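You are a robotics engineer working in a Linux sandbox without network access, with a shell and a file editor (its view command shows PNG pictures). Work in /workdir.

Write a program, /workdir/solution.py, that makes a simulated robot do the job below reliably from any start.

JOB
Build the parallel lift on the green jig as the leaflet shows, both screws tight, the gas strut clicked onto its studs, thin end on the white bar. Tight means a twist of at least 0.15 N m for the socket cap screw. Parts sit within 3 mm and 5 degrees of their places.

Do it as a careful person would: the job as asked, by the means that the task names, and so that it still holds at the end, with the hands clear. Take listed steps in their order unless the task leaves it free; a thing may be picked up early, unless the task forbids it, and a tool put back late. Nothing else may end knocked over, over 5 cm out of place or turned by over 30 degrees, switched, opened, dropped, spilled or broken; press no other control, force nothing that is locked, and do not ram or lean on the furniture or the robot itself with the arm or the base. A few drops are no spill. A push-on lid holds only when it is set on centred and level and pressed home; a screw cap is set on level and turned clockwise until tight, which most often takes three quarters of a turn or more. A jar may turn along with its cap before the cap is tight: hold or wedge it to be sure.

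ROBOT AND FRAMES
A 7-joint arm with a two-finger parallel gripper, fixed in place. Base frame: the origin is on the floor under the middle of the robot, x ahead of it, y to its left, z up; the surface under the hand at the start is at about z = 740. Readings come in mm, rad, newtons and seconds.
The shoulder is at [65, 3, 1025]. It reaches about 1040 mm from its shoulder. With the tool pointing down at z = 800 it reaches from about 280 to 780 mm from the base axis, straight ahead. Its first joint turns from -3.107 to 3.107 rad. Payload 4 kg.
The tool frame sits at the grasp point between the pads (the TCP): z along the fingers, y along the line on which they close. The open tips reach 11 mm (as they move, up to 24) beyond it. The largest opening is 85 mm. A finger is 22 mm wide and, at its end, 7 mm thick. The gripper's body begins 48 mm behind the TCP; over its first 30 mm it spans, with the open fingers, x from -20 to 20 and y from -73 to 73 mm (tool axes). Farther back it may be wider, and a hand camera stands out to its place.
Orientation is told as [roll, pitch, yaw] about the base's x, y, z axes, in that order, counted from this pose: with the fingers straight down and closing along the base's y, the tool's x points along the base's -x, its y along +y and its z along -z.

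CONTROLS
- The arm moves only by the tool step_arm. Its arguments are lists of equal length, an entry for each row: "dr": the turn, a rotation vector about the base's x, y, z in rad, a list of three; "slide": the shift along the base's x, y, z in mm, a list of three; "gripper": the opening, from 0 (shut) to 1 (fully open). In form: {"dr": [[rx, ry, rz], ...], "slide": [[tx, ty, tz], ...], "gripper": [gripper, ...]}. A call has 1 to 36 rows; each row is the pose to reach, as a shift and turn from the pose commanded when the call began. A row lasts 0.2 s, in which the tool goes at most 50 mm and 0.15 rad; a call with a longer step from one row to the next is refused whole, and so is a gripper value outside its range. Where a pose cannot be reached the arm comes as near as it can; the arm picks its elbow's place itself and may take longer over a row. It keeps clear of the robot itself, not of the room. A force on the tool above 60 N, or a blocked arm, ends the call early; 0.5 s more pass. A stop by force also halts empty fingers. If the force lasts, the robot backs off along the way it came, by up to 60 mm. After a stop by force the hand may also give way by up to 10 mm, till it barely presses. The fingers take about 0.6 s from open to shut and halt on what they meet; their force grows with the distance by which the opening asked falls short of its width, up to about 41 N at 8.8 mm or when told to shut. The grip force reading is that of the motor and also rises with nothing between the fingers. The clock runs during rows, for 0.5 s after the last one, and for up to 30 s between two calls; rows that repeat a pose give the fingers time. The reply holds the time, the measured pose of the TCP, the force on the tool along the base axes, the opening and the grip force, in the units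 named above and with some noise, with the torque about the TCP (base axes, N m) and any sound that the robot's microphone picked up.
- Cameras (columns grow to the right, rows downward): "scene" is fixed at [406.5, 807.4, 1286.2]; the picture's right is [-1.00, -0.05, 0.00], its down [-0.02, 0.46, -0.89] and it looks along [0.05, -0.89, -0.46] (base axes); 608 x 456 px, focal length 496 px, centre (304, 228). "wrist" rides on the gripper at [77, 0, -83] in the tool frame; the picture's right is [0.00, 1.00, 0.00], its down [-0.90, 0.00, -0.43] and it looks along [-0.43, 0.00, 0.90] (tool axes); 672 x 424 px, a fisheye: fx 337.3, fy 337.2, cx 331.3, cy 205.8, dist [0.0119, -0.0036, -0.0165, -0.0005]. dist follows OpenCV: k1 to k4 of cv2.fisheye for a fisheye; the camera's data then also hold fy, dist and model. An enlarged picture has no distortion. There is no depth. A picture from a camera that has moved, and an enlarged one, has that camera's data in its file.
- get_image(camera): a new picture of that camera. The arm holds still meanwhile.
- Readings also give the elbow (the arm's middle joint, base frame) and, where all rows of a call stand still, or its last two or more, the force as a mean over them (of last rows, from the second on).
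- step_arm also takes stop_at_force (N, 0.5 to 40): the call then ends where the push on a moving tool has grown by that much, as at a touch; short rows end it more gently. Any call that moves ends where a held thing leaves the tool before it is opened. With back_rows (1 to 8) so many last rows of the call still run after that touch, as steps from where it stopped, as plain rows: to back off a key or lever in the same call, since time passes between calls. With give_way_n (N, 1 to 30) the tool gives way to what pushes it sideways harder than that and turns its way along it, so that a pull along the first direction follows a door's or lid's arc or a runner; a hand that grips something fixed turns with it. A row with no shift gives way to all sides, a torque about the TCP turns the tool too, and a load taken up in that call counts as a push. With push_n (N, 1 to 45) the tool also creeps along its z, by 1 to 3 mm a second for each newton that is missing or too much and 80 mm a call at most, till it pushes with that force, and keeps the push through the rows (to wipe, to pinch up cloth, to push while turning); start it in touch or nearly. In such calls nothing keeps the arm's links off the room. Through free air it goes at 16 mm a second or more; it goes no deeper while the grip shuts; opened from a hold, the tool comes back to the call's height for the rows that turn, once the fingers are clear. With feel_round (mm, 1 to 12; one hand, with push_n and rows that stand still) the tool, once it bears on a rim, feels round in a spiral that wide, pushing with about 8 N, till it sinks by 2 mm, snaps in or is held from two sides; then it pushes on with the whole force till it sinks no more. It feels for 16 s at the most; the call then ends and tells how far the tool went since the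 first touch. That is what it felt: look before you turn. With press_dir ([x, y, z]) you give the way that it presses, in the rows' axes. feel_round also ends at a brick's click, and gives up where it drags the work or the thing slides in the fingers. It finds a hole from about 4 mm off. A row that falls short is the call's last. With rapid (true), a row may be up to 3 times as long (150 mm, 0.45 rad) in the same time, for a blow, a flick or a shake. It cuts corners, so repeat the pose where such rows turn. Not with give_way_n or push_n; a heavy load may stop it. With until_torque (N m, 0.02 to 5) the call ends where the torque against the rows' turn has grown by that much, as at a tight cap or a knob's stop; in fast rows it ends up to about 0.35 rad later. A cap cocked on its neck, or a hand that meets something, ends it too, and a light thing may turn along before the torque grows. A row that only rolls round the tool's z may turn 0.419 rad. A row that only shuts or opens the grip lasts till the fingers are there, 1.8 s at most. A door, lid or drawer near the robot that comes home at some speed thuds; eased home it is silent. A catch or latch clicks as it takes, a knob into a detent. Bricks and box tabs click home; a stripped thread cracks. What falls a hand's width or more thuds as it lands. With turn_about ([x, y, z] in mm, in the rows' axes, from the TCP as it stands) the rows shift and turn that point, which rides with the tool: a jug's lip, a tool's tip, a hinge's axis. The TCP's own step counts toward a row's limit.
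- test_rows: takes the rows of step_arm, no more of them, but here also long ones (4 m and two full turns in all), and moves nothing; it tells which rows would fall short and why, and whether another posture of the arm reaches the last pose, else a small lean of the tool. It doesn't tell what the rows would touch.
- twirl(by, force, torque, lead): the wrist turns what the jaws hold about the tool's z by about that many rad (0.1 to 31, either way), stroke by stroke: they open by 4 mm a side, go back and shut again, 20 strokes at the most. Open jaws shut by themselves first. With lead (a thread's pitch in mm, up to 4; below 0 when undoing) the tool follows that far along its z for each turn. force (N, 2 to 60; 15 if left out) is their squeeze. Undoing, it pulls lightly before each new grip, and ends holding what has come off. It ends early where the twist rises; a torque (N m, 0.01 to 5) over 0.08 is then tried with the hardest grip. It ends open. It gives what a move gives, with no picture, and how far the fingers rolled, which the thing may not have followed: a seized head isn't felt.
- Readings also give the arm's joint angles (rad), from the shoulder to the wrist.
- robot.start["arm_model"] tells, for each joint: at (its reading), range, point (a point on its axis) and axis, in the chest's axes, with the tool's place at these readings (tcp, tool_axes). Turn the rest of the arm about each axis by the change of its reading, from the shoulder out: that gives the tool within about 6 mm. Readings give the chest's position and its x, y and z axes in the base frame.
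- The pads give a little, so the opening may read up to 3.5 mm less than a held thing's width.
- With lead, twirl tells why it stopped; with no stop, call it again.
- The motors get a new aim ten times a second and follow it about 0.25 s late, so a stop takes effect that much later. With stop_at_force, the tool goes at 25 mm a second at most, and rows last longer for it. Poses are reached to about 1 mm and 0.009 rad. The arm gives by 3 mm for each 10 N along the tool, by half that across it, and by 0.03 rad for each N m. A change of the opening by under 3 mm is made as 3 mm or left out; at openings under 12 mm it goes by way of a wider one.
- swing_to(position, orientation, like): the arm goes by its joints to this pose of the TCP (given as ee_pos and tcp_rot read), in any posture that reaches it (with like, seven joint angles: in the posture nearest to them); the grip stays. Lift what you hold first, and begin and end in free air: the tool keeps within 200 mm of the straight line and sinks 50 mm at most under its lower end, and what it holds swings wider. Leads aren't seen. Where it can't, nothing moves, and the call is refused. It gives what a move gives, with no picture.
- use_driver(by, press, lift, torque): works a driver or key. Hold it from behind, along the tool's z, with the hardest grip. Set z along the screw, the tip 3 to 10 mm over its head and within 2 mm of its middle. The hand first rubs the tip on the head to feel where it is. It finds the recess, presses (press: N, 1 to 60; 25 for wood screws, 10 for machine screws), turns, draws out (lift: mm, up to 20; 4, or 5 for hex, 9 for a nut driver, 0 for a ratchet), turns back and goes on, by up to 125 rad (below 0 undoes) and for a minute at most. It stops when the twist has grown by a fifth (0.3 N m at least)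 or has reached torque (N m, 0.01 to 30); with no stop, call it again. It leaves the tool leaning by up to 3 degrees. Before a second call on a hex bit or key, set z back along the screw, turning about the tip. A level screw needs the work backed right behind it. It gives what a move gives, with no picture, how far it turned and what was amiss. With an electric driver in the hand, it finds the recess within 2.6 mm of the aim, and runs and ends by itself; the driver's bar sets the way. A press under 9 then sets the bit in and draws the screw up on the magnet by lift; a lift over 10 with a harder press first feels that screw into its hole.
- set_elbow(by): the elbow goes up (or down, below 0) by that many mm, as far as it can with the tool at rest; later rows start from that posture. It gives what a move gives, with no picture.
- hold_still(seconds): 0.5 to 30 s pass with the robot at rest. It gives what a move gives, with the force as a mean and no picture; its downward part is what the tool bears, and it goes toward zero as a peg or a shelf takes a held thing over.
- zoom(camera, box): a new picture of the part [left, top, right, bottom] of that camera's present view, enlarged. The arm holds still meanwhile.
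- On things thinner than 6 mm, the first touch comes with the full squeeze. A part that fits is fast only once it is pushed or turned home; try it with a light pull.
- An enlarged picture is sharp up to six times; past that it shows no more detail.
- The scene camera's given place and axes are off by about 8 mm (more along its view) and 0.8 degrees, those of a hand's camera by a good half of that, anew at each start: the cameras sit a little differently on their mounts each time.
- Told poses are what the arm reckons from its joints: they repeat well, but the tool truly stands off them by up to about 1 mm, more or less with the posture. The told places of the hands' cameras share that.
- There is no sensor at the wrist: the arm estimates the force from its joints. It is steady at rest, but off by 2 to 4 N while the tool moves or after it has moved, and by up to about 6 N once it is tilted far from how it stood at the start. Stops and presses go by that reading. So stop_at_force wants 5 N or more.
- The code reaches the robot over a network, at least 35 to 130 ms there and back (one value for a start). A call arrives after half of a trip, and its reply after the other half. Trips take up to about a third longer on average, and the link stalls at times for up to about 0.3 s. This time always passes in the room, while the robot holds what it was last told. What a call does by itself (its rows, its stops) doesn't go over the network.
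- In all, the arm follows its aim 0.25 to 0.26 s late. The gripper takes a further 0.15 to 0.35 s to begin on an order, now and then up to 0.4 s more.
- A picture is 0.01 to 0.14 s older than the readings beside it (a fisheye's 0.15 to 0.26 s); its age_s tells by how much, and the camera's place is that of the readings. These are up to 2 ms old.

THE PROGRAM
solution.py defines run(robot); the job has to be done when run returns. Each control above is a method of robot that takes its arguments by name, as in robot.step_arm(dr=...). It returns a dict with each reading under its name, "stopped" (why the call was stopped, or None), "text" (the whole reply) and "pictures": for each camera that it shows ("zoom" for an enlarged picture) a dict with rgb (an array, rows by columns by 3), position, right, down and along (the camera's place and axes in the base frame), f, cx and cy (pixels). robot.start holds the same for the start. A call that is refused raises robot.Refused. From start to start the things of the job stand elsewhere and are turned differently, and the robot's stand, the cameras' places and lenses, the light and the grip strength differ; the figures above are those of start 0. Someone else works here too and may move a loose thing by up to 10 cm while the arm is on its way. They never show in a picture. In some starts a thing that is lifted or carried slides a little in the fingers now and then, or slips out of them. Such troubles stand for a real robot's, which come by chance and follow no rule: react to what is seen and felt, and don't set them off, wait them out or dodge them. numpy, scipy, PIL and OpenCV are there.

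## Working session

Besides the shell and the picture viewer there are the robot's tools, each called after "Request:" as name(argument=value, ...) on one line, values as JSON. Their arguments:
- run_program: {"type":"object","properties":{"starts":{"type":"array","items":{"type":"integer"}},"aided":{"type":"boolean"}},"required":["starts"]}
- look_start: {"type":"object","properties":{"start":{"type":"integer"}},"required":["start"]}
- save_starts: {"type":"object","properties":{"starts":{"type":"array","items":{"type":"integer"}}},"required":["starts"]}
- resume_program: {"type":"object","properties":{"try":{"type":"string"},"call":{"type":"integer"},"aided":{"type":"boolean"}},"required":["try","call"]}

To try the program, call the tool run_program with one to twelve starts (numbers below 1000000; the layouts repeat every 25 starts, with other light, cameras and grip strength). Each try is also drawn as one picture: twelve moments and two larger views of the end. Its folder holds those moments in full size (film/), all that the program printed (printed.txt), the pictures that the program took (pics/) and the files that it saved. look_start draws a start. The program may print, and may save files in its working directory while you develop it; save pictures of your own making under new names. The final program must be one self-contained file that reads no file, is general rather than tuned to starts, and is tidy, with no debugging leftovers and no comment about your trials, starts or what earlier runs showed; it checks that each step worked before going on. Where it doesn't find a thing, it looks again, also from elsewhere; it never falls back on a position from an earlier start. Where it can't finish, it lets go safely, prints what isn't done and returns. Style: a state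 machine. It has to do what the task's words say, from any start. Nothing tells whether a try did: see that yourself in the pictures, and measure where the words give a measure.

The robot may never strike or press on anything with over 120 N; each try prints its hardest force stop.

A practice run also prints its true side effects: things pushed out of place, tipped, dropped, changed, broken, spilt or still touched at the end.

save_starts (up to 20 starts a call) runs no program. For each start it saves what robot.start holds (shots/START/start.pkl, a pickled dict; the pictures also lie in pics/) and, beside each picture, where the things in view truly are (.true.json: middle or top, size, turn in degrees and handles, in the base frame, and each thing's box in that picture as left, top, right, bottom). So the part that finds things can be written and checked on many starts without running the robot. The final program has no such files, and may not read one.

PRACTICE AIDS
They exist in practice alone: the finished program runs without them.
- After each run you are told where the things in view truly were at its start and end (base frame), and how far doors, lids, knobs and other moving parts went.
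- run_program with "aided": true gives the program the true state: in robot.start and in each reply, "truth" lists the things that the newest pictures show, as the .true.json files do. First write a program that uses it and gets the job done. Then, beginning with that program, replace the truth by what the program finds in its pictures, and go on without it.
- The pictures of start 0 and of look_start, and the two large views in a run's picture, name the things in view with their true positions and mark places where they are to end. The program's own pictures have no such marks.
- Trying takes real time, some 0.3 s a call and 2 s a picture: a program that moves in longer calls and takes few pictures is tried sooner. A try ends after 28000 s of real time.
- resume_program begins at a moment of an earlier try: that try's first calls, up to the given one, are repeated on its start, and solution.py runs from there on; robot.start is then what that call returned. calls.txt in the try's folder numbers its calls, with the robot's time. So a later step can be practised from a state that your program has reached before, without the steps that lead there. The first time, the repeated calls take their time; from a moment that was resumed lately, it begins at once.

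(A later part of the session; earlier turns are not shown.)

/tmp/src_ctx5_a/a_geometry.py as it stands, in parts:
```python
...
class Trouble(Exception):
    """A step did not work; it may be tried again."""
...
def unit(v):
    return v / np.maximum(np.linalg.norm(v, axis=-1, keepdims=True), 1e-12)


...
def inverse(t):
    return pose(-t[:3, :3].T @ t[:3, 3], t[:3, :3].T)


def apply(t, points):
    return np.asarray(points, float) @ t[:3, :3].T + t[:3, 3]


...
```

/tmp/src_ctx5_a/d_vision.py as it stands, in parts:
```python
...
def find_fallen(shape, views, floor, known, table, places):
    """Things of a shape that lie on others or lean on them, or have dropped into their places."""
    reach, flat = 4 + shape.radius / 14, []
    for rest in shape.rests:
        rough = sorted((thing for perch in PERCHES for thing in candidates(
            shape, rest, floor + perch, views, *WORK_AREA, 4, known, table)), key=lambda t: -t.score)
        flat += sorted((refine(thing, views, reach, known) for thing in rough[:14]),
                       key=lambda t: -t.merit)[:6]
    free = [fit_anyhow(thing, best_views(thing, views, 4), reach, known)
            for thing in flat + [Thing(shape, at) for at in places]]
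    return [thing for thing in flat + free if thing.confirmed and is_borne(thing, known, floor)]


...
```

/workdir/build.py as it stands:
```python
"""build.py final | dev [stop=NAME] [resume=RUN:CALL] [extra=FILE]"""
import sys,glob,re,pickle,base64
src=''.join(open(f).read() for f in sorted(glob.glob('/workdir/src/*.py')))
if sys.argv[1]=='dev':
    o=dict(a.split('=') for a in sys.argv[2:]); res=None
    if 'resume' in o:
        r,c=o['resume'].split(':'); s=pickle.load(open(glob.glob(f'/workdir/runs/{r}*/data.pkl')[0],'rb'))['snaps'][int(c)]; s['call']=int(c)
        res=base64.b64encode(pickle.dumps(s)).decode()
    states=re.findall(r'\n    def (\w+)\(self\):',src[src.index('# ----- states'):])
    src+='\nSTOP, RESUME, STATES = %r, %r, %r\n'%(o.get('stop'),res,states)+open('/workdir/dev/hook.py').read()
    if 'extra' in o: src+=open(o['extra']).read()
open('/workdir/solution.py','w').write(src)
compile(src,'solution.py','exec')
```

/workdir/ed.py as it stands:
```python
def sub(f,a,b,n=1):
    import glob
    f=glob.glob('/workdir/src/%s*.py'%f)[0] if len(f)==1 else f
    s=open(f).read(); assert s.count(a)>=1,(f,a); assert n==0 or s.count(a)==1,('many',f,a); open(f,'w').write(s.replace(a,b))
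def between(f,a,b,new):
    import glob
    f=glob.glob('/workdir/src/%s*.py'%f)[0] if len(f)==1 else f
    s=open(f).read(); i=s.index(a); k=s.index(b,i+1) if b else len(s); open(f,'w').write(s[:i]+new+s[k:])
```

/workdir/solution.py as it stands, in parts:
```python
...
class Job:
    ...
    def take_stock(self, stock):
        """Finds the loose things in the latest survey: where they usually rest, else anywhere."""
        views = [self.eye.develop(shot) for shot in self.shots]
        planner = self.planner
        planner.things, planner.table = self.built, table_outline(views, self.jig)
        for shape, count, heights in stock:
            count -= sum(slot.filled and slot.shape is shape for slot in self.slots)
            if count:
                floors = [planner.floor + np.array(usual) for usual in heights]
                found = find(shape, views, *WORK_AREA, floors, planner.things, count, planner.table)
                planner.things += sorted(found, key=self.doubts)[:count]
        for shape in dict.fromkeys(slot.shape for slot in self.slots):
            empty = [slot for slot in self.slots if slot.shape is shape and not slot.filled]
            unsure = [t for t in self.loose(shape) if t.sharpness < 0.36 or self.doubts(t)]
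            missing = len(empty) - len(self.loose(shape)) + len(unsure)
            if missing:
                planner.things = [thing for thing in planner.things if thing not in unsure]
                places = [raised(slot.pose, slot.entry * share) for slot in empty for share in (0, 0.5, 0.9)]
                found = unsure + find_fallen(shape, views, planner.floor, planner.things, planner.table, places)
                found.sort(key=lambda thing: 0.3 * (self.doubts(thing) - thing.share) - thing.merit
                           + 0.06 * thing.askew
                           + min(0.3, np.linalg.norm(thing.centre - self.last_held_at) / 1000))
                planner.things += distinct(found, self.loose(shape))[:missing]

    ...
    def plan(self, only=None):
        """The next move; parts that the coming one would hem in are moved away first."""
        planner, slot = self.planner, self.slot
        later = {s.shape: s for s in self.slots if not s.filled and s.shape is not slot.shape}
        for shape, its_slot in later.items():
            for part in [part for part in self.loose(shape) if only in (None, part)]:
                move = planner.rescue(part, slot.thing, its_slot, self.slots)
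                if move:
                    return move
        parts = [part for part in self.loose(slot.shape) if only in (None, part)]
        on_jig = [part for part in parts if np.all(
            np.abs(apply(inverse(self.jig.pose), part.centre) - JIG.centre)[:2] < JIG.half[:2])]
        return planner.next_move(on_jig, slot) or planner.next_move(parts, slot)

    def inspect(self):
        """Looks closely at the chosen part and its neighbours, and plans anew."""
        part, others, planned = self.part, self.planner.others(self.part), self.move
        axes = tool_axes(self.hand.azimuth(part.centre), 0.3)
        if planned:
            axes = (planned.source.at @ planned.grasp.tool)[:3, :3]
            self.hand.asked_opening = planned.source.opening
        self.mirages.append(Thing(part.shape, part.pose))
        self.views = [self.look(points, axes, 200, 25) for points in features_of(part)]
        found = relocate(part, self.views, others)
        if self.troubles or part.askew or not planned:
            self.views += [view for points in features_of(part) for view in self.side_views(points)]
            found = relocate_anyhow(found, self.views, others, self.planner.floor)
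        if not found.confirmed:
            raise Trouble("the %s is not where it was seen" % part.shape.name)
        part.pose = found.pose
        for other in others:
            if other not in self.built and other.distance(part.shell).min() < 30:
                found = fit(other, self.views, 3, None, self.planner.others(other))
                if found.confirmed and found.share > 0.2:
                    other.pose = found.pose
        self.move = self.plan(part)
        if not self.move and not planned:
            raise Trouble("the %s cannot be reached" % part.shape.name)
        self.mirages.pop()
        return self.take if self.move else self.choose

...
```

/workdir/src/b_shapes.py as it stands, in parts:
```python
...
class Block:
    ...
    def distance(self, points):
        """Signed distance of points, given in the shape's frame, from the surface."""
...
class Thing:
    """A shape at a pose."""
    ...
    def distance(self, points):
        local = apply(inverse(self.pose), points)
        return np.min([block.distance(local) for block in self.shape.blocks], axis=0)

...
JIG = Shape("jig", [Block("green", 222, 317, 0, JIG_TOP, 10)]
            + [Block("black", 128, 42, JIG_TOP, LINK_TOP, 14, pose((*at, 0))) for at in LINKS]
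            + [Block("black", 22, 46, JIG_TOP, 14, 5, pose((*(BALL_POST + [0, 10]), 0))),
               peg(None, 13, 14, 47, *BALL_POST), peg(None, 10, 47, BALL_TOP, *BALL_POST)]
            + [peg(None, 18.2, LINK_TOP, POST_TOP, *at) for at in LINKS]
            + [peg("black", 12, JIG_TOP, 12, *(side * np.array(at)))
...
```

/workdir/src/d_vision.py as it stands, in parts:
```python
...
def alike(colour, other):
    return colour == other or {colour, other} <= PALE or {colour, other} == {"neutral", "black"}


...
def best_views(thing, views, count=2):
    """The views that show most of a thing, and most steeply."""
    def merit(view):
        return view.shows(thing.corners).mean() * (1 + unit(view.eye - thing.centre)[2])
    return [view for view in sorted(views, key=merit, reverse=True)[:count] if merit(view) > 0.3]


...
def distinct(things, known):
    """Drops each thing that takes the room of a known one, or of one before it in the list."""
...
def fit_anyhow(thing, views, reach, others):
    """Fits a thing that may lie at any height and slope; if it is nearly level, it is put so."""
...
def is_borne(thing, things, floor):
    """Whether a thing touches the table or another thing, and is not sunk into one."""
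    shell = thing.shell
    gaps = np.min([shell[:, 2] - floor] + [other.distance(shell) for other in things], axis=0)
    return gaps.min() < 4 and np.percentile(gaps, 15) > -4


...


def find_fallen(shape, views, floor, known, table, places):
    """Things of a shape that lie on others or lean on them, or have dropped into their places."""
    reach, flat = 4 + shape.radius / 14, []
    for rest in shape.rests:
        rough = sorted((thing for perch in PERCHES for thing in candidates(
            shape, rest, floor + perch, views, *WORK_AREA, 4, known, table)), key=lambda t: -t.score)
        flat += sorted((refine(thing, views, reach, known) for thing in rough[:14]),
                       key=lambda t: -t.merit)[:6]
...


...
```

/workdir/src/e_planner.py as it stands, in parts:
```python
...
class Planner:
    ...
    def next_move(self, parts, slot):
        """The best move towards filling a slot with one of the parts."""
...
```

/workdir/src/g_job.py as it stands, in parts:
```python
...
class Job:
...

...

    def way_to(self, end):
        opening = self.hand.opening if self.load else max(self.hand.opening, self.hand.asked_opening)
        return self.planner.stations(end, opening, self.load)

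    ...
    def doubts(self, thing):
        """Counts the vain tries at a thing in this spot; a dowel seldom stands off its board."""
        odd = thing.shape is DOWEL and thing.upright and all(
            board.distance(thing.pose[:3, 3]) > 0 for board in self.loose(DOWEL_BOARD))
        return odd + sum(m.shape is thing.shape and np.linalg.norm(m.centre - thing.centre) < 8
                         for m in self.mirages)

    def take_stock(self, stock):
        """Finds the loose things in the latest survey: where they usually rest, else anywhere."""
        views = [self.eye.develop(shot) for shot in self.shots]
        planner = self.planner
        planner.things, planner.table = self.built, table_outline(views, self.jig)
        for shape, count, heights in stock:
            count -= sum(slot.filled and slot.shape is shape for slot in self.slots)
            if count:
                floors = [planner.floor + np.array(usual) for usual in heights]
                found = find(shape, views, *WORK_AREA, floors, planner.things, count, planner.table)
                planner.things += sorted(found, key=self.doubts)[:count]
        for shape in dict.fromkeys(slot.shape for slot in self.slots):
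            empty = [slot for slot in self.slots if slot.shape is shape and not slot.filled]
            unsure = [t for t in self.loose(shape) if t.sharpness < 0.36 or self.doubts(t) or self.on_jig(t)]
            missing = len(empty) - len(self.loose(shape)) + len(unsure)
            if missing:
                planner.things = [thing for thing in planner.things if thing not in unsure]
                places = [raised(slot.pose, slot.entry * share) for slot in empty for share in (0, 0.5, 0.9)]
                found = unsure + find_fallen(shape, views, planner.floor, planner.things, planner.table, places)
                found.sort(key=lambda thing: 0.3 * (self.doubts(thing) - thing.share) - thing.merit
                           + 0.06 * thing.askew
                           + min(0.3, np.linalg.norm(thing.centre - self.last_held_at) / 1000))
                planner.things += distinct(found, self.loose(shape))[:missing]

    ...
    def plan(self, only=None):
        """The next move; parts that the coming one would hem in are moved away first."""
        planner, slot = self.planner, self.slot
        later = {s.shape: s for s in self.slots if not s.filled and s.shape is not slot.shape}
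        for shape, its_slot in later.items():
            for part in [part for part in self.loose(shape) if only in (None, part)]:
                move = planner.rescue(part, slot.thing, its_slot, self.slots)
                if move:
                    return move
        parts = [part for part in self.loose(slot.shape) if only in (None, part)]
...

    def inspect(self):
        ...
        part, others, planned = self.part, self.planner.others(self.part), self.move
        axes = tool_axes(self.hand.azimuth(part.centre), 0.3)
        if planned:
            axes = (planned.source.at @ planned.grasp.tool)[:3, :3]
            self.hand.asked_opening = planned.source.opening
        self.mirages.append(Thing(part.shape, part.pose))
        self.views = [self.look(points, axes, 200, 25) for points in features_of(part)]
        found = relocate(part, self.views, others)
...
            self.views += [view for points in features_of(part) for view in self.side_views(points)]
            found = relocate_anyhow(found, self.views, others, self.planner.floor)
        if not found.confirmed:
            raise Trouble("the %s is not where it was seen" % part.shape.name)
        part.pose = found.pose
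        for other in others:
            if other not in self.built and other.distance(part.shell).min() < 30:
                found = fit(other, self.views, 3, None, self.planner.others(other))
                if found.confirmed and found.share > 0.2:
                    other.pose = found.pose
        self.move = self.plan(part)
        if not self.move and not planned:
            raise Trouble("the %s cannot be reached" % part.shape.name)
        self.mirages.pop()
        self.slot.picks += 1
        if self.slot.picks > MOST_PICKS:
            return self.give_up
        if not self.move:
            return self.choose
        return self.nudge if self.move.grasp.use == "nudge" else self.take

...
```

```bash
cd /workdir && pkill -f t24.py; python - <<'E'
from ed import *
sub('d','''    free = [fit_anyhow(thing, best_views(thing, views, 4), reach, known)
            for thing in flat + [Thing(shape, at) for at in places]]
    return [thing for thing in flat + free if thing.confirmed and is_borne(thing, known, floor)]
''','''    free, placed = ([fit_anyhow(thing, best_views(thing, views, 4), reach, known) for thing in trials]
                    for trials in (flat, [Thing(shape, at) for at in places]))
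    strays = [thing for thing in flat + free if distinct([thing], known)
              and not (shape.round_about_z and mimics(thing, best_views(thing, views, 3), known))]
    return [thing for thing in strays + placed if thing.confirmed and is_borne(thing, known, floor)]
''')
sub('d','''def find_fallen(''','''def mimics(thing, views, known):
    """Whether all views show a piece of a known thing, like it in colour, just where it seems to be."""
    rays = np.array([thing.centre + np.outer(np.arange(-10, 35, 2), unit(thing.centre - view.eye))
                     for view in views]).reshape(len(views), -1, 3)
    return any(block.distance(apply(inverse(other.pose), rays)).min(axis=1).max() < 1.5
               for other in known for block in other.shape.blocks
               if alike(thing.shape.blocks[0].colour, block.colour) and block.half[1] < 12)


def find_fallen(''')
sub('g','''        on_jig = [part for part in parts if np.all(
            np.abs(apply(inverse(self.jig.pose), part.centre) - JIG.centre)[:2] < JIG.half[:2])]
        return planner.next_move(on_jig, slot) or planner.next_move(parts, slot)
''','''        in_the_way = [part for part in parts if self.on_jig(part)]
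        return planner.next_move(in_the_way, slot) or planner.next_move(parts, slot)
''')
sub('g','''    def way_to(self, end):''','''    def on_jig(self, thing):
        off = apply(inverse(self.jig.pose), thing.centre) - JIG.centre
        return np.all(np.abs(off[:2]) < JIG.half[:2])

    def way_to(self, end):''')
sub('g','''if t.sharpness < 0.36 or self.doubts(t)]''','''if t.sharpness < 0.36 or self.doubts(t) or self.on_jig(t)]''')
sub('g','''        if self.troubles or part.askew or not planned:''','''        if self.troubles or part.askew or self.on_jig(part) or not planned:''')
sub('g','''        self.move = self.plan(part)
        if not self.move and not planned:
            raise Trouble("the %s cannot be reached" % part.shape.name)
        self.mirages.pop()
''','''        self.move = self.plan(part)
        if not self.move and not planned:
            raise Trouble("the %s cannot be reached" % part.shape.name)
        self.mirages.pop()
''')
E
grep -n "if not views" src/d_vision.py; f=runs/035_start28/log.txt; awk '/== inspect bush 4/{on=1} on' $f | grep -E "^==|^!!|move |^       bush|fit r" | uniq | cut -c1-180 | head -50
```

```text
== inspect bush 4 after call 667
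      fit r7.0 f- bush [ 627.43 -141.36  758.21] yaw 0.5 sc 0.79 sh 0.37 wk 0.00 share 1.00 moved [-0.42 -0.32  0.  ] turn 0.2 pics [105]
      fit r7.0 f5 bush [ 627.7  -141.26  757.22] yaw -0.3 sc 0.78 sh 0.38 wk 0.05 share 1.00 moved [ 0.27  0.11 -0.99] turn 3.2 pics [105, 106, 107]
      fit r2.3 f5 bush [ 627.7  -141.26  757.24] yaw -0.3 sc 0.78 sh 0.38 wk 0.05 share 1.00 moved [-0.    0.    0.02] turn 0.1 pics [105, 106, 107]
      fit r7.0 f5 bush [ 630.53 -145.12  760.82] yaw 0.7 sc 0.36 sh 0.16 wk 0.34 share 1.00 moved [ 3.1  -3.75  0.1 ] turn 19.3 pics [105, 106, 107]
      fit r2.3 f5 bush [ 630.64 -145.14  760.15] yaw -0.8 sc 0.37 sh 0.17 wk 0.33 share 1.00 moved [ 0.11 -0.01 -0.67] turn 4.4 pics [105, 106, 107]
      fit r7.0 f5 bush [ 627.71 -141.27  757.24] yaw -0.3 sc 0.78 sh 0.38 wk 0.05 share 1.00 moved [ 0.28  0.11 -0.97] turn 3.1 pics [105, 106, 107]
      fit r2.3 f5 bush [ 627.7  -141.27  757.24] yaw -0.2 sc 0.78 sh 0.38 wk 0.05 share 1.00 moved [-0.01 -0.01  0.  ] turn 0.1 pics [105, 106, 107]
      fit r7.0 f5 bush [ 634.13 -140.62  754.78] yaw 58.5 sc 0.43 sh 0.18 wk 0.05 share 0.88 moved [ 4.3   0.76 -5.95] turn 3.1 pics [105, 106, 107]
      fit r2.3 f5 bush [ 633.81 -139.97  754.63] yaw 84.8 sc 0.35 sh 0.17 wk 0.11 share 0.78 moved [-0.32  0.65 -0.15] turn 3.8 pics [105, 106, 107]
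      fit r2.0 f- bush [ 627.56 -141.6   749.5 ] yaw -3.7 sc 0.49 sh 0.21 wk 0.00 share 0.79 moved [-0.13 -0.34  0.  ] turn 3.5 pics [105, 106, 107]
!! inspect Trouble('the bush cannot be reached')
== recover bush 4 after call 673
== survey bush 4 after call 675
== find_parts bush 4 after call 695
       bush [727.48  74.51 772.51] yaw 0.1 sc 1.00 sh 0.00 wk 0.00 share 0.00
       bush [637.89  75.29 772.51] yaw 0.1 sc 1.00 sh 0.00 wk 0.00 share 0.00
       bush [ 651.82 -173.45  772.51] yaw 0.1 sc 1.00 sh 0.00 wk 0.00 share 0.00
       bush [ 627.89 -141.23  758.06] yaw 0.5 sc 0.76 sh 0.57 wk 0.00 share 1.00
== choose bush 4 after call 695
== inspect bush 4 after call 695
      fit r7.0 f- bush [ 627.41 -141.57  758.06] yaw 0.7 sc 0.78 sh 0.35 wk 0.00 share 1.00 moved [-0.47 -0.34  0.  ] turn 0.1 pics [118]
      fit r7.0 f5 bush [ 627.81 -141.22  757.23] yaw -0.6 sc 0.77 sh 0.35 wk 0.06 share 1.00 moved [ 0.39  0.35 -0.82] turn 3.5 pics [118, 119, 120]
      fit r2.3 f5 bush [ 627.8  -141.24  757.23] yaw -0.5 sc 0.77 sh 0.35 wk 0.06 share 1.00 moved [-0.01 -0.02  0.  ] turn 0.2 pics [118, 119, 120]
      fit r7.0 f5 bush [ 630.63 -145.81  760.23] yaw 0.9 sc 0.35 sh 0.17 wk 0.34 share 1.00 moved [ 3.21 -4.24 -0.34] turn 19.3 pics [118, 119, 120]
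      fit r2.3 f5 bush [ 630.66 -145.7   760.74] yaw 0.2 sc 0.35 sh 0.17 wk 0.34 share 1.00 moved [0.04 0.12 0.51] turn 2.0 pics [118, 119, 120]
      fit r7.0 f5 bush [ 627.8  -141.21  757.18] yaw -0.6 sc 0.77 sh 0.35 wk 0.06 share 1.00 moved [ 1.59  0.37 -0.87] turn 3.3 pics [118, 119, 120]
      fit r2.3 f5 bush [ 627.8  -141.24  757.26] yaw -0.4 sc 0.77 sh 0.35 wk 0.05 share 1.00 moved [ 0.   -0.04  0.08] turn 0.2 pics [118, 119, 120]
      fit r7.0 f5 bush [ 630.68 -141.52  757.97] yaw 85.2 sc 0.36 sh 0.21 wk 0.03 share 0.96 moved [ 2.06  1.25 -2.6 ] turn 2.0 pics [118, 119, 120]
      fit r2.3 f5 bush [ 630.67 -141.53  757.87] yaw 85.1 sc 0.37 sh 0.22 wk 0.04 share 0.96 moved [-0.01 -0.01 -0.1 ] turn 0.1 pics [118, 119, 120]
      fit r2.0 f- bush [ 627.62 -141.47  749.5 ] yaw -4.4 sc 0.48 sh 0.21 wk 0.00 share 0.79 moved [-0.18 -0.23  0.  ] turn 4.0 pics [118, 119, 120]
!! inspect Trouble('the bush cannot be reached')
== recover bush 4 after call 701
== survey bush 4 after call 703
== find_parts bush 4 after call 723
       bush [727.48  74.51 772.51] yaw 0.1 sc 1.00 sh 0.00 wk 0.00 share 0.00
       bush [637.89  75.29 772.51] yaw 0.1 sc 1.00 sh 0.00 wk 0.00 share 0.00
       bush [ 651.82 -173.45  772.51] yaw 0.1 sc 1.00 sh 0.00 wk 0.00 share 0.00
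       bush [ 652.78 -170.81  790.19] yaw -109.1 sc 0.66 sh 0.46 wk 0.30 share 0.97
== choose bush 4 after call 723
== inspect bush 4 after call 723
      fit r7.0 f- bush [ 652.65 -171.1   790.19] yaw -109.1 sc 0.49 sh 0.32 wk 0.30 share 0.99 moved [-0.13 -0.29  0.  ] turn 0.0 pics [131]
      fit r7.0 f5 bush [ 654.93 -172.39  772.99] yaw -1.9 sc 0.89 sh 0.44 wk 0.37 share 0.62 moved [  3.4    2.07 -16.64] turn 21.3 pics [131, 132, 133]
      fit r2.3 f5 bush [ 654.96 -172.41  772.98] yaw -1.8 sc 0.89 sh 0.45 wk 0.37 share 0.62 moved [ 0.03 -0.03 -0.  ] turn 0.3 pics [131, 132, 133]
      fit r7.0 f5 bush [ 654.93 -172.39  772.99] yaw -1.9 sc 0.89 sh 0.44 wk 0.37 share 0.62 moved [  3.4    2.07 -16.64] turn 21.3 pics [131, 132, 133]
      fit r2.3 f5 bush [ 654.96 -172.41  772.98] yaw -1.8 sc 0.89 sh 0.45 wk 0.37 share 0.62 moved [ 0.03 -0.03 -0.  ] turn 0.3 pics [131, 132, 133]
      fit r7.0 f5 bush [ 649.26 -181.96  779.71] yaw 73.0 sc 0.40 sh 0.23 wk 0.17 share 0.78 moved [-2.27 -3.9  -7.4 ] turn 10.4 pics [131, 132, 133]
      fit r2.3 f5 bush [ 649.24 -182.    779.68] yaw 72.9 sc 0.40 sh 0.23 wk 0.17 share 0.78 moved [-0.03 -0.04 -0.03] turn 0.2 pics [131, 132, 133]
      fit r7.0 f5 bush [ 651.12 -173.4   792.29] yaw -37.3 sc 0.52 sh 0.29 wk 0.09 share 1.00 moved [-1.62  1.06  2.66] turn 5.0 pics [131, 132, 133]
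      fit r2.3 f5 bush [ 651.11 -173.41  792.28] yaw -37.3 sc 0.52 sh 0.29 wk 0.09 share 1.00 moved [-0.01 -0.   -0.01] turn 0.0 pics [131, 132, 133]
```

```bash
cd /workdir && python - <<'E'
from ed import *
between('d','''    rays = np.array([thing.centre + np.outer(np.arange(-10''','''

def find_fallen(''','''    rays = [thing.centre + np.outer(np.arange(-10, 35, 2), unit(thing.centre - view.eye))
            for view in views]
    return any(all(block.distance(apply(inverse(other.pose), ray)).min() < 1.5 for ray in rays)
               for other in known for block in other.shape.blocks
               if alike(thing.shape.blocks[0].colour, block.colour) and block.half[1] < 12)
''')
E
cd dev; (timeout 575 python t24.py 035_start26:169 035_start28 035_start31 > /tmp/o1.txt 2>&1 &); timeout 575 python t24.py 035_start33 035_start37 035_start41:119:166:179:192  > /tmp/o2.txt 2>&1; sleep 100; cat /tmp/o1.txt /tmp/o2.txt
```

```text
035_start26 bush 4 pic 169 50 s
     [499.   0. 752.] 180 -> bush [497.51   0.1  752.12] tilt 180 post 2 sc 0.63 sh 0.49
035_start28 bush 1 pic 49 21 s
035_start28 bush 1 pic 63 64 s
035_start28 bush 3 pic 89 67 s
035_start28 bush 4 pic 108 53 s
035_start31 plate 1 pic 63 15 s
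035_start31 screw 1 pic 87 30 s
035_start31 screw 1 pic 120 25 s
    GHOST screw [ 725.57 -241.21  754.98] tilt 72 post 0 sc 0.83 sh 0.50
    GHOST screw [ 615.33 -219.82  762.75] tilt 180 post 1 sc 0.63 sh 0.45
035_start33 dowel 4 pic 31 52 s
035_start33 plate 1 pic 79 32 s
     [ 692. -186.  792.] 24 -> plate [ 691.98 -183.99  799.55] tilt 0 post 0 sc 0.65 sh 0.45
035_start33 screw 2 pic 113 35 s
     [ 657. -224.  795.] 0 -> screw [ 655.09 -222.59  803.61] tilt 10 post 0 sc 0.91 sh 0.79
035_start37 dowel 1 pic 19 65 s
035_start37 plate 2 pic 89 31 s
     [ 568. -340.  749.] 170 -> plate [ 567.83 -339.77  749.16] tilt 2 post 0 sc 0.36 sh 0.52
035_start41 screw 1 pic 119 32 s
     [ 637. -230.  753.] 81 -> screw [ 635.69 -237.78  762.15] tilt 180 post 1 sc 0.62 sh 0.46
035_start41 screw 2 pic 166 34 s
     [ 637. -230.  753.] 81 -> screw [ 634.7  -239.36  760.16] tilt 180 post 1 sc 0.70 sh 0.45
```

```bash
cd /workdir && python build.py dev extra=dev/drop.py
```

```text
(no output)
```

Request:
run_program(starts=[26,28,31,33,37,41], aided=true)

```text
start 26: the program ran to its end; ended at 1759 s after 1006 calls; force stops 0; side effects: none; picture: runs/036_start26/film.png
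truly, at the start (base frame, mm): ground pivot dowel middle [519.0, 307.0, 769.0], turned -92.0 degrees; flanged bush middle [783.0, 242.0, 753.0], turned 157.0 degrees; ground pivot dowel middle [517.0, 257.0, 769.0], turned -92.0 degrees; flanged bush middle [580.0, 413.0, 753.0], turned -53.0 degrees; ground pivot dowel middle [515.0, 207.0, 769.0], turned -92.0 degrees; flanged bush middle [473.0, 13.0, 753.0], turned -55.0 degrees; ground pivot dowel middle [513.0, 157.0, 769.0], turned -92.0 degrees; flanged bush middle [519.0, 49.0, 753.0], turned 106.0 degrees; plain lift bar middle [527.0, -137.0, 750.0], turned -87.0 degrees; studded lift bar middle [666.0, 246.0, 760.0], turned 85.0 degrees; lift side plate middle [637.0, -389.0, 760.0], turned -17.0 degrees; lift side plate middle [705.0, -410.0, 760.0], turned -17.0 degrees; socket cap screw middle [477.0, -352.0, 745.0], turned 159.0 degrees; socket cap screw middle [576.0, -261.0, 745.0], turned -167.0 degrees; short gas strut middle [926.0, -416.0, 749.0], turned -63.0 degrees; t-handle hex key middle [535.0, -485.0, 795.0], turned -90.0 degrees
truly, at the end (base frame, mm): ground pivot dowel middle [612.0, -225.0, 773.0], turned -161.0 degrees; flanged bush middle [612.0, -224.0, 773.0], turned 112.0 degrees; ground pivot dowel middle [779.0, 25.0, 773.0], turned -123.0 degrees; flanged bush middle [779.0, 25.0, 774.0], turned -100.0 degrees; ground pivot dowel middle [688.0, 24.0, 773.0], turned -128.0 degrees; flanged bush middle [688.0, 24.0, 773.0], turned -55.0 degrees; ground pivot dowel middle [702.0, -224.0, 773.0], turned -138.0 degrees; flanged bush middle [702.0, -224.0, 773.0], turned -99.0 degrees; plain lift bar middle [650.0, -100.0, 770.0], turned 73.0 degrees; studded lift bar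 middle [740.0, -100.0, 780.0], turned -107.0 degrees; lift side plate middle [682.0, -163.0, 794.0], turned 45.0 degrees; lift side plate middle [705.0, -410.0, 760.0], turned -17.0 degrees; socket cap screw middle [477.0, -352.0, 745.0], turned 159.0 degrees; socket cap screw middle [576.0, -261.0, 745.0], turned -167.0 degrees; short gas strut middle [926.0, -416.0, 749.0], turned -63.0 degrees; side plate rest middle [671.0, -399.0, 748.0], turned -107.0 degrees
insert: the arm did not get where it was sent (None)
take: the plain bar has been moved
aim: the arm did not get where it was sent (stopped in row 4: the held thing left the tool; the commanded pose is now the measured one)
aim: the arm did not get where it was sent (None)
aim: the arm did not get where it was sent (None)
take: the plate has been moved
inspect: the plate is not where it was seen
inspect: the plate is not where it was seen
inspect: the plate is not where it was seen
inspect: the plate is not where it was seen
inspect: the plate is not where it was seen
take: the plate has been moved
inspect: the plate is not where it was seen
Not done: plate 1, plate 2, screw 1, screw 2, strut

start 28: the program ran to its end; ended at 2741 s after 1390 calls; force stops 1, the hardest at 60 N; side effects: none; picture: runs/036_start28/film.png
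truly, at the start (base frame, mm): ground pivot dowel middle [511.0, 357.0, 769.0], turned -87.0 degrees; flanged bush middle [422.0, 180.0, 753.0], turned 136.0 degrees; ground pivot dowel middle [514.0, 307.0, 769.0], turned -87.0 degrees; flanged bush middle [522.0, 134.0, 753.0], turned 34.0 degrees; ground pivot dowel middle [517.0, 257.0, 769.0], turned -87.0 degrees; flanged bush middle [590.0, 146.0, 753.0], turned -64.0 degrees; ground pivot dowel middle [519.0, 207.0, 769.0], turned -87.0 degrees; flanged bush middle [605.0, 467.0, 753.0], turned -165.0 degrees; plain lift bar middle [457.0, -124.0, 750.0], turned 105.0 degrees; studded lift bar middle [725.0, 302.0, 760.0], turned -104.0 degrees; lift side plate middle [596.0, -369.0, 760.0], turned 25.0 degrees; lift side plate middle [662.0, -338.0, 760.0], turned 25.0 degrees; socket cap screw middle [424.0, -340.0, 745.0], turned -82.0 degrees; socket cap screw middle [758.0, -249.0, 745.0], turned 106.0 degrees; short gas strut middle [815.0, -387.0, 749.0], turned -100.0 degrees; pin and bush board middle [543.0, 283.0, 747.0], turned -87.0 degrees
truly, at the end (base frame, mm): plain lift bar middle [600.0, -50.0, 770.0], turned -107.0 degrees; studded lift bar middle [690.0, -50.0, 780.0], turned -107.0 degrees; lift side plate middle [607.0, -175.0, 790.0], turned 90.0 degrees; lift side plate middle [683.0, 74.0, 790.0], turned 90.0 degrees; socket cap screw middle [683.0, 74.0, 788.0], turned -60.0 degrees; short gas strut middle [825.0, -389.0, 749.0], turned -96.0 degrees; side plate rest middle [629.0, -353.0, 748.0], turned -65.0 degrees; t-handle hex key middle [485.0, -435.0, 795.0], turned -90.0 degrees; screw and key board middle [485.0, -385.0, 751.0], turned -90.0 degrees
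take: the plain bar has been moved
aim: the arm did not get where it was sent (None)
aim: the arm did not get where it was sent (None)
inspect: the plate is not where it was seen
inspect: the plate cannot be reached
aim: the arm did not get where it was sent (None)
take: the open fingers met something
take: the open fingers met something
take: the open fingers met something
take: the open fingers met something
take: the open fingers met something
take: the open fingers met something
take: the open fingers met something
take: the open fingers met something
take: the open fingers met something
Not done: strut

start 31: the program ran to its end; ended at 2110 s after 1067 calls; force stops 0; side effects: none; picture: runs/036_start31/film.png
truly, at the start (base frame, mm): ground pivot dowel middle [498.0, 285.0, 769.0], turned -83.0 degrees; flanged bush middle [585.0, 61.0, 753.0], turned -63.0 degrees; ground pivot dowel middle [504.0, 236.0, 769.0], turned -83.0 degrees; flanged bush middle [629.0, 57.0, 753.0], turned -2.0 degrees; ground pivot dowel middle [510.0, 186.0, 769.0], turned -83.0 degrees; flanged bush middle [504.0, 24.0, 753.0], turned -114.0 degrees; ground pivot dowel middle [515.0, 136.0, 769.0], turned -83.0 degrees; flanged bush middle [449.0, 21.0, 753.0], turned -99.0 degrees; plain lift bar middle [442.0, -184.0, 750.0], turned -86.0 degrees; studded lift bar middle [744.0, 242.0, 760.0], turned 49.0 degrees; lift side plate middle [597.0, -490.0, 760.0], turned 3.0 degrees; lift side plate middle [669.0, -487.0, 760.0], turned 3.0 degrees; socket cap screw middle [546.0, -420.0, 745.0], turned 124.0 degrees; socket cap screw middle [491.0, -311.0, 745.0], turned 150.0 degrees; short gas strut middle [775.0, -420.0, 749.0], turned 94.0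 degrees; pin and bush board middle [535.0, 214.0, 747.0], turned -83.0 degrees
truly, at the end (base frame, mm): ground pivot dowel middle [652.0, -274.0, 773.0], turned -128.0 degrees; ground pivot dowel middle [637.0, -25.0, 773.0], turned -106.0 degrees; ground pivot dowel middle [727.0, -25.0, 773.0], turned -106.0 degrees; ground pivot dowel middle [562.0, -274.0, 773.0], turned -116.0 degrees; plain lift bar middle [599.0, -150.0, 770.0], turned 73.0 degrees; studded lift bar middle [689.0, -150.0, 780.0], turned -107.0 degrees; lift side plate middle [682.0, -25.0, 790.0], turned 90.0 degrees; lift side plate middle [607.0, -274.0, 790.0], turned 90.0 degrees; socket cap screw middle [607.0, -274.0, 788.0], turned -155.0 degrees; socket cap screw middle [683.0, -26.0, 788.0], turned 93.0 degrees; short gas strut middle [775.0, -420.0, 749.0], turned 94.0 degrees; side plate rest middle [633.0, -489.0, 748.0], turned -87.0 degrees; screw and key board middle [480.0, -495.0, 751.0], turned -88.0 degrees; t-handle hex key middle [482.0, -545.0, 795.0], turned -88.0 degrees; lift leaflet middle [937.0, -176.0, 873.0], turned -86.0 degrees
aim: the arm did not get where it was sent (stopped in row 16: the held thing left the tool; the commanded pose is now the measured one)
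inspect: the dowel is not where it was seen
inspect: the dowel is not where it was seen
aim: the arm did not get where it was sent (stopped in row 20: the held thing left the tool; the commanded pose is now the measured one)
insert: the arm did not get where it was sent (None)
aim: the arm did not get where it was sent (None)
tighten: there is no free way
survey: the arm cannot look over the table
survey: the arm cannot look over the table
survey: the arm cannot look over the table
survey: the arm cannot look over the table
survey: the arm cannot look over the table
survey: the arm cannot look over the table
survey: the arm cannot look over the table
survey: the arm cannot look over the table
Not done: screw 2, strut

start 33: the program ran to its end; ended at 2217 s after 1162 calls; force stops 0; side effects: none; picture: runs/036_start33/film.png
truly, at the start (base frame, mm): ground pivot dowel middle [524.0, 343.0, 769.0], turned -81.0 degrees; flanged bush middle [765.0, 125.0, 753.0], turned 12.0 degrees; ground pivot dowel middle [531.0, 294.0, 769.0], turned -81.0 degrees; flanged bush middle [477.0, 74.0, 753.0], turned 118.0 degrees; ground pivot dowel middle [539.0, 244.0, 769.0], turned -81.0 degrees; flanged bush middle [588.0, 111.0, 753.0], turned 3.0 degrees; ground pivot dowel middle [546.0, 195.0, 769.0], turned -81.0 degrees; flanged bush middle [525.0, 54.0, 753.0], turned 90.0 degrees; plain lift bar middle [523.0, -127.0, 750.0], turned -83.0 degrees; studded lift bar middle [702.0, 275.0, 760.0], turned -84.0 degrees; lift side plate middle [646.0, -380.0, 760.0], turned 0.0 degrees; lift side plate middle [718.0, -381.0, 760.0], turned 0.0 degrees; socket cap screw middle [597.0, -467.0, 745.0], turned 127.0 degrees; socket cap screw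 middle [470.0, -298.0, 745.0], turned -54.0 degrees; short gas strut middle [969.0, -412.0, 749.0], turned -12.0 degrees; side plate rest middle [682.0, -380.0, 748.0], turned -90.0 degrees
truly, at the end (base frame, mm): ground pivot dowel middle [612.0, -224.0, 773.0], turned 146.0 degrees; ground pivot dowel middle [702.0, -224.0, 773.0], turned -126.0 degrees; ground pivot dowel middle [688.0, 25.0, 773.0], turned -104.0 degrees; ground pivot dowel middle [778.0, 25.0, 773.0], turned -102.0 degrees; plain lift bar middle [650.0, -100.0, 770.0], turned 73.0 degrees; studded lift bar middle [740.0, -100.0, 780.0], turned -107.0 degrees; lift side plate middle [733.0, 25.0, 790.0], turned 91.0 degrees; lift side plate middle [657.0, -224.0, 790.0], turned 90.0 degrees; socket cap screw middle [657.0, -224.0, 788.0], turned -8.0 degrees; socket cap screw middle [733.0, 24.0, 788.0], turned -132.0 degrees; short gas strut middle [718.0, -95.0, 800.0], turned -90.0 degrees
aim: the dowel has left the fingers
take: the white bar has been moved
aim: the arm did not get where it was sent (None)
aim: the arm did not get where it was sent (None)
insert: the screw has left the fingers
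inspect: the screw is not where it was seen
aim: the arm did not get where it was sent (None)
The lift is built.

start 37: the program ran to its end; ended at 3315 s after 1810 calls; force stops 1, the hardest at 60 N; side effects: none; picture: runs/036_start37/film.png
truly, at the start (base frame, mm): ground pivot dowel middle [498.0, 259.0, 769.0], turned -87.0 degrees; flanged bush middle [667.0, 249.0, 753.0], turned -72.0 degrees; ground pivot dowel middle [501.0, 209.0, 769.0], turned -87.0 degrees; flanged bush middle [519.0, 45.0, 753.0], turned -104.0 degrees; ground pivot dowel middle [503.0, 159.0, 769.0], turned -87.0 degrees; flanged bush middle [508.0, 402.0, 753.0], turned 89.0 degrees; ground pivot dowel middle [506.0, 109.0, 769.0], turned -87.0 degrees; flanged bush middle [440.0, 97.0, 753.0], turned -162.0 degrees; plain lift bar middle [446.0, -133.0, 750.0], turned -85.0 degrees; studded lift bar middle [745.0, 186.0, 760.0], turned -100.0 degrees; lift side plate middle [571.0, -443.0, 760.0], turned 6.0 degrees; lift side plate middle [643.0, -435.0, 760.0], turned 6.0 degrees; socket cap screw middle [480.0, -316.0, 745.0], turned 86.0 degrees; socket cap screw middle [729.0, -353.0, 745.0], turned 11.0 degrees; short gas strut middle [759.0, -517.0, 749.0], turned -98.0 degrees; t-handle hex key middle [477.0, -513.0, 795.0], turned -89.0 degrees
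truly, at the end (base frame, mm): ground pivot dowel middle [638.0, -26.0, 773.0], turned -108.0 degrees; ground pivot dowel middle [728.0, -26.0, 773.0], turned -109.0 degrees; ground pivot dowel middle [562.0, -275.0, 773.0], turned 99.0 degrees; ground pivot dowel middle [652.0, -275.0, 773.0], turned -131.0 degrees; plain lift bar middle [600.0, -150.0, 770.0], turned 73.0 degrees; studded lift bar middle [690.0, -150.0, 780.0], turned 73.0 degrees; lift side plate middle [682.0, -26.0, 790.0], turned 91.0 degrees; lift side plate middle [607.0, -275.0, 790.0], turned 90.0 degrees; socket cap screw middle [683.0, -26.0, 788.0], turned 119.0 degrees; socket cap screw middle [607.0, -274.0, 788.0], turned -179.0 degrees; short gas strut middle [668.0, -144.0, 797.0], turned -90.0 degrees; side plate rest middle [607.0, -440.0, 748.0], turned -84.0 degrees; lift leaflet middle [943.0, -174.0, 873.0], turned -102.0 degrees; screw and key board middle [477.0, -463.0, 751.0], turned -89.0 degrees; t-handle hex key middle [477.0, -513.0, 795.0], turned -89.0 degrees; pin and bush board middle [530.0, 186.0, 747.0], turned -87.0 degrees
aim: the dowel has left the fingers
aim: the white bar has left the fingers
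aim: the arm did not get where it was sent (None)
aim: the arm did not get where it was sent (None)
inspect: the strut is not where it was seen
inspect: the strut is not where it was seen
inspect: the strut is not where it was seen
inspect: the strut is not where it was seen
click_on: the strut is not home (8.5 mm off its height)
inspect: the strut is not where it was seen
click_on: the strut is not home (8.7 mm off its height)
click_on: the strut is not home (8.4 mm off its height)
Not done: strut

start 41: the program ran to its end; ended at 3050 s after 1823 calls; force stops 1, the hardest at 104 N; side effects: none; picture: runs/036_start41/film.png
truly, at the start (base frame, mm): ground pivot dowel middle [504.0, 294.0, 769.0], turned -90.0 degrees; flanged bush middle [691.0, 223.0, 753.0], turned 101.0 degrees; ground pivot dowel middle [503.0, 244.0, 769.0], turned -90.0 degrees; flanged bush middle [435.0, 313.0, 753.0], turned 166.0 degrees; ground pivot dowel middle [503.0, 194.0, 769.0], turned -90.0 degrees; flanged bush middle [728.0, 57.0, 753.0], turned 82.0 degrees; ground pivot dowel middle [503.0, 144.0, 769.0], turned -90.0 degrees; flanged bush middle [494.0, 17.0, 753.0], turned 68.0 degrees; plain lift bar middle [448.0, -161.0, 750.0], turned -96.0 degrees; studded lift bar middle [624.0, 183.0, 760.0], turned -92.0 degrees; lift side plate middle [589.0, -450.0, 760.0], turned 0.0 degrees; lift side plate middle [661.0, -450.0, 760.0], turned 0.0 degrees; socket cap screw middle [514.0, -50.0, 745.0], turned -63.0 degrees; socket cap screw middle [474.0, -343.0, 745.0], turned 169.0 degrees; short gas strut middle [870.0, -377.0, 749.0], turned 70.0 degrees; pin and bush board middle [531.0, 218.0, 747.0], turned -90.0 degrees
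truly, at the end (base frame, mm): ground pivot dowel middle [562.0, -274.0, 773.0], turned -136.0 degrees; ground pivot dowel middle [652.0, -274.0, 773.0], turned -135.0 degrees; ground pivot dowel middle [728.0, -26.0, 773.0], turned -113.0 degrees; ground pivot dowel middle [638.0, -26.0, 773.0], turned -114.0 degrees; plain lift bar middle [601.0, -150.0, 770.0], turned 73.0 degrees; studded lift bar middle [690.0, -150.0, 780.0], turned -107.0 degrees; lift side plate middle [683.0, -26.0, 790.0], turned 90.0 degrees; lift side plate middle [608.0, -274.0, 790.0], turned 90.0 degrees; socket cap screw middle [607.0, -274.0, 788.0], turned -173.0 degrees; socket cap screw middle [683.0, -26.0, 788.0], turned 100.0 degrees; short gas strut middle [668.0, -145.0, 800.0], turned -90.0 degrees; pin and bush board middle [531.0, 218.0, 747.0], turned -90.0 degrees
aim: the arm did not get where it was sent (None)
aim: the bush has left the fingers
take: the bush has been moved
aim: the bush has left the fingers
press_home: the bush 2 is not home (17.4 mm off its height)
press_home: the bush 2 is not home (19.4 mm off its height)
press_home: the bush 2 is not home (19.1 mm off its height)
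press_home: the bush 2 is not home (19.1 mm off its height)
press_home: the bush 2 is not home (18.8 mm off its height)
aim: the arm did not get where it was sent (None)
aim: the arm did not get where it was sent (None)
leave_on_table: the arm did not get where it was sent (None)
The lift is built.
```

```bash
cd /workdir; python dev/drops.py 036 2>&1 | cut -c1-200; f=runs/036_start41/log.txt; n=$(grep -n "104 N" $f | head -1 | cut -d: -f1); sed -n "$((n-22)),$((n+4))p" $f | cut -c1-190; grep -n "^==" $f | awk -F: -v n=$n '$1<n' | tail -4
```

```text
036_start26 dowel 2 pic 25 at [-27. 124. 125.] -> [([-50.0, 123.0, 33.0], 0)] ins ins
036_start26 white bar pic 75 at [ 45.  81. 127.] -> [([-48.0, 348.0, 20.0], 0)] ins ins
036_start26 bush 3 pic 107 at [-72. -21. 151.] -> [([-87.0, 10.0, 18.0], 79)] ins ins
036_start26 plate 1 pic 129 at [-10. -51. 129.] -> [([-12.0, -63.0, 54.0], 31)] !take !inspect !inspect !inspect !inspect !inspect !take !inspect
036_start28 bush 3 pic 72 at [-32.  35. 143.] -> [([-33.0, 48.0, 52.0], 0)] ins ins
036_start28 plate 1 pic 94 at [ -0. -42. 131.] -> [([-2.0, -81.0, 54.0], 30)] !inspect ins !inspect
036_start28 screw 1 pic 148 at [ 94. -63. 133.] -> [([85.0, -19.0, 13.0], 81)] lay ins ins
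036_start31 bush 2 pic 125 at [-28. 124. 133.] -> [] ins ins
036_start31 plate 2 pic 171 at [ -70. -212.  112.] -> [([-62.0, -218.0, 7.0], 5)] lay ins ins
036_start33 dowel 3 pic 27 at [-43. -73. 126.] -> [([-53.0, -94.0, 21.0], 69)] lay ins ins
036_start33 plate 2 pic 102 at [  -1. -255.  104.] -> [([-0.0, -260.0, 20.0], 0)] ins
036_start33 screw 1 pic 120 at [-20. 142. 148.] -> [([-101.0, 102.0, 13.0], 81)] ins lay
036_start33 screw 2 pic 142 at [ -45. -142.  106.] -> [([-14.0, -72.0, 13.0], 81)] !inspect lay ins
036_start33 strut pic 177 at [  80. -129.  153.] -> [([114.0, -172.0, 16.0], 32)] lay ins
036_start37 dowel 1 pic 19 at [  8. 148. 125.] -> [([-5.0, 200.0, 5.0], 90)] ins ins
036_start37 white bar pic 60 at [ 44.  -3. 105.] -> [([105.0, 14.0, 22.0], 90)] lay ins ins
036_start37 plate 2 pic 121 at [ -77. -170.  128.] -> [([-64.0, -182.0, 11.0], 2)] ins ins
036_start37 strut pic 150 at [  88. -108.  104.] -> [([39.0, -174.0, 16.0], 79)] lay !inspect !inspect !inspect lay !inspect lay ins !click_on lay lay !inspect ins !click_on ins !click_on
036_start41 white bar pic 42 at [ 47.  38. 103.] -> [([86.0, 62.0, 31.0], 89)] lay ins
036_start41 bush 1 pic 83 at [ -3. 132. 157.] -> [([-91.0, 150.0, 18.0], 79)] lay !take ins
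036_start41 bush 2 pic 119 at [-69. 124. 165.] -> [([-131.0, 146.0, 10.0], 79)] ins !press_home ins !press_home ins !press_home ins !press_home ins !press_home ins
036_start41 plate 1 pic 219 at [  2. -43. 157.] -> [([-0.0, -72.0, 56.0], 25)] lay ins ins
036_start41 screw 2 pic 249 at [-135.   79.  109.] -> [([-199.0, 92.0, 5.0], 81)] ins !leave_on_table
== choose bush 2 after call 1257
   move bush [640.2  -27.57 790.97] final cost 0.0+0.1+0.6 open 36.8 36.8 from [580.19  -0.05 819.37   0.05   0.     0.  ] to [580.48  -0.05 811.74   0.05   0.    -0.  ]
== press_home bush 2 after call 1257
   #1258 step_arm n16  pos [639.8 -27.9 835.7] F [ 0.2  0.1 -0.7] w 12.9 j2 -0.04  
   #1259 step_arm n1  pos [639.4 -27.2 833.4] F [1.4 0.4 0. ] w 12.9 j2 -0.04  
   #1260 step_arm n1  pos [639.6 -27.2 831.3] F [1.  0.9 1. ] w 12.9 j2 -0.04  
   #1261 step_arm n1  pos [639.7 -27.2 829.3] F [1.5 1.3 0.2] w 12.9 j2 -0.04  
   #1262 step_arm n1  pos [640.  -27.2 829.1] F [0.7 1.3 4. ] w 12.9 j2 -0.04  
   #1263 step_arm n1  pos [640.1 -27.3 829.1] F [1.4 1.1 5.9] w 12.9 j2 -0.04  
   #1264 step_arm n1  pos [640.9 -27.6 829.3] F [ 2.5  1.2 10.6] w 12.9 j2 -0.04  
   #1265 step_arm n1  pos [641.1 -27.7 829.1] F [ 2.   0.2 13.3] w 12.9 j2 -0.04  
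   #1266 step_arm n1  pos [641.1 -27.8 829.1] F [ 1.  -0.3 17.5] w 12.9 j2 -0.04  
   #1267 step_arm n1  pos [641.1 -27.9 829. ] F [ 1.   0.3 20.4] w 12.9 j2 -0.04  
   #1268 step_arm n1  pos [641.1 -27.9 829. ] F [ 0.8 -0.3 24.5] w 12.9 j2 -0.04  
   #1269 step_arm n1  pos [641. -28. 829.] F [ 1.   0.3 27.3] w 13.3 j2 -0.04  
   #1270 step_arm n1  pos [640.9 -28.1 829. ] F [ 0.8 -0.3 31.1] w 13.3 j2 -0.04  
   #1271 step_arm n1  pos [641.  -28.1 828.9] F [-0.2 -0.3 34.4] w 13.3 j2 -0.04  
   #1272 step_arm n1  pos [640.7 -28.  828.8] F [ 0.1 -0.5 38.4] w 13.6 j2 -0.04  
   #1273 step_arm n1  pos [640.6 -28.  828.8] F [ 0.  -1.1 41.1] w 13.6 j2 -0.04  
   #1274 step_arm n1  pos [640.6 -28.  828.8] F [-1.7 -1.  45.7] w 13.6 j2 -0.04  
   #1275 step_arm n1  pos [640.7 -28.  828.8] F [-1.9 -1.8 48.4] w 13.6 j2 -0.04  
   #1276 step_arm n1  pos [640.6 -28.1 828.7] F [-2.3 -1.  50.7] w 13.9 j2 -0.06  
   #1277 step_arm n1  pos [638.9 -27.9 821.2] F [-1.2  1.   3.4] w 13.6 j2 -0.06 stopped in row 1: the force on the tool passed its limit at 104 N (the readings are from after the stop); the
      TEXT 0.0, 1.0]] | stops so far: 3, the hardest at 104 N | stopped in row 1: the force on the tool passed its limit at 104 N (the readings are from after the stop); the commanded pose i
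   #1278 step_arm n1  pos [640.8 -27.9 822.1] F [1.1 0.4 2.5] w 12.9 j2 -0.06  
   #1279 step_arm n1  pos [640.4 -28.2 821.9] F [1.1 0.  5. ] w 13.3 j2 -0.06  
   #1280 step_arm n1  pos [640.  -28.4 821.7] F [-0.2  0.   9.1] w 13.3 j2 -0.06  
2171:== survey bush 2 after call 1237
2192:== find_parts bush 2 after call 1257
2215:== choose bush 2 after call 1257
2217:== press_home bush 2 after call 1257
```

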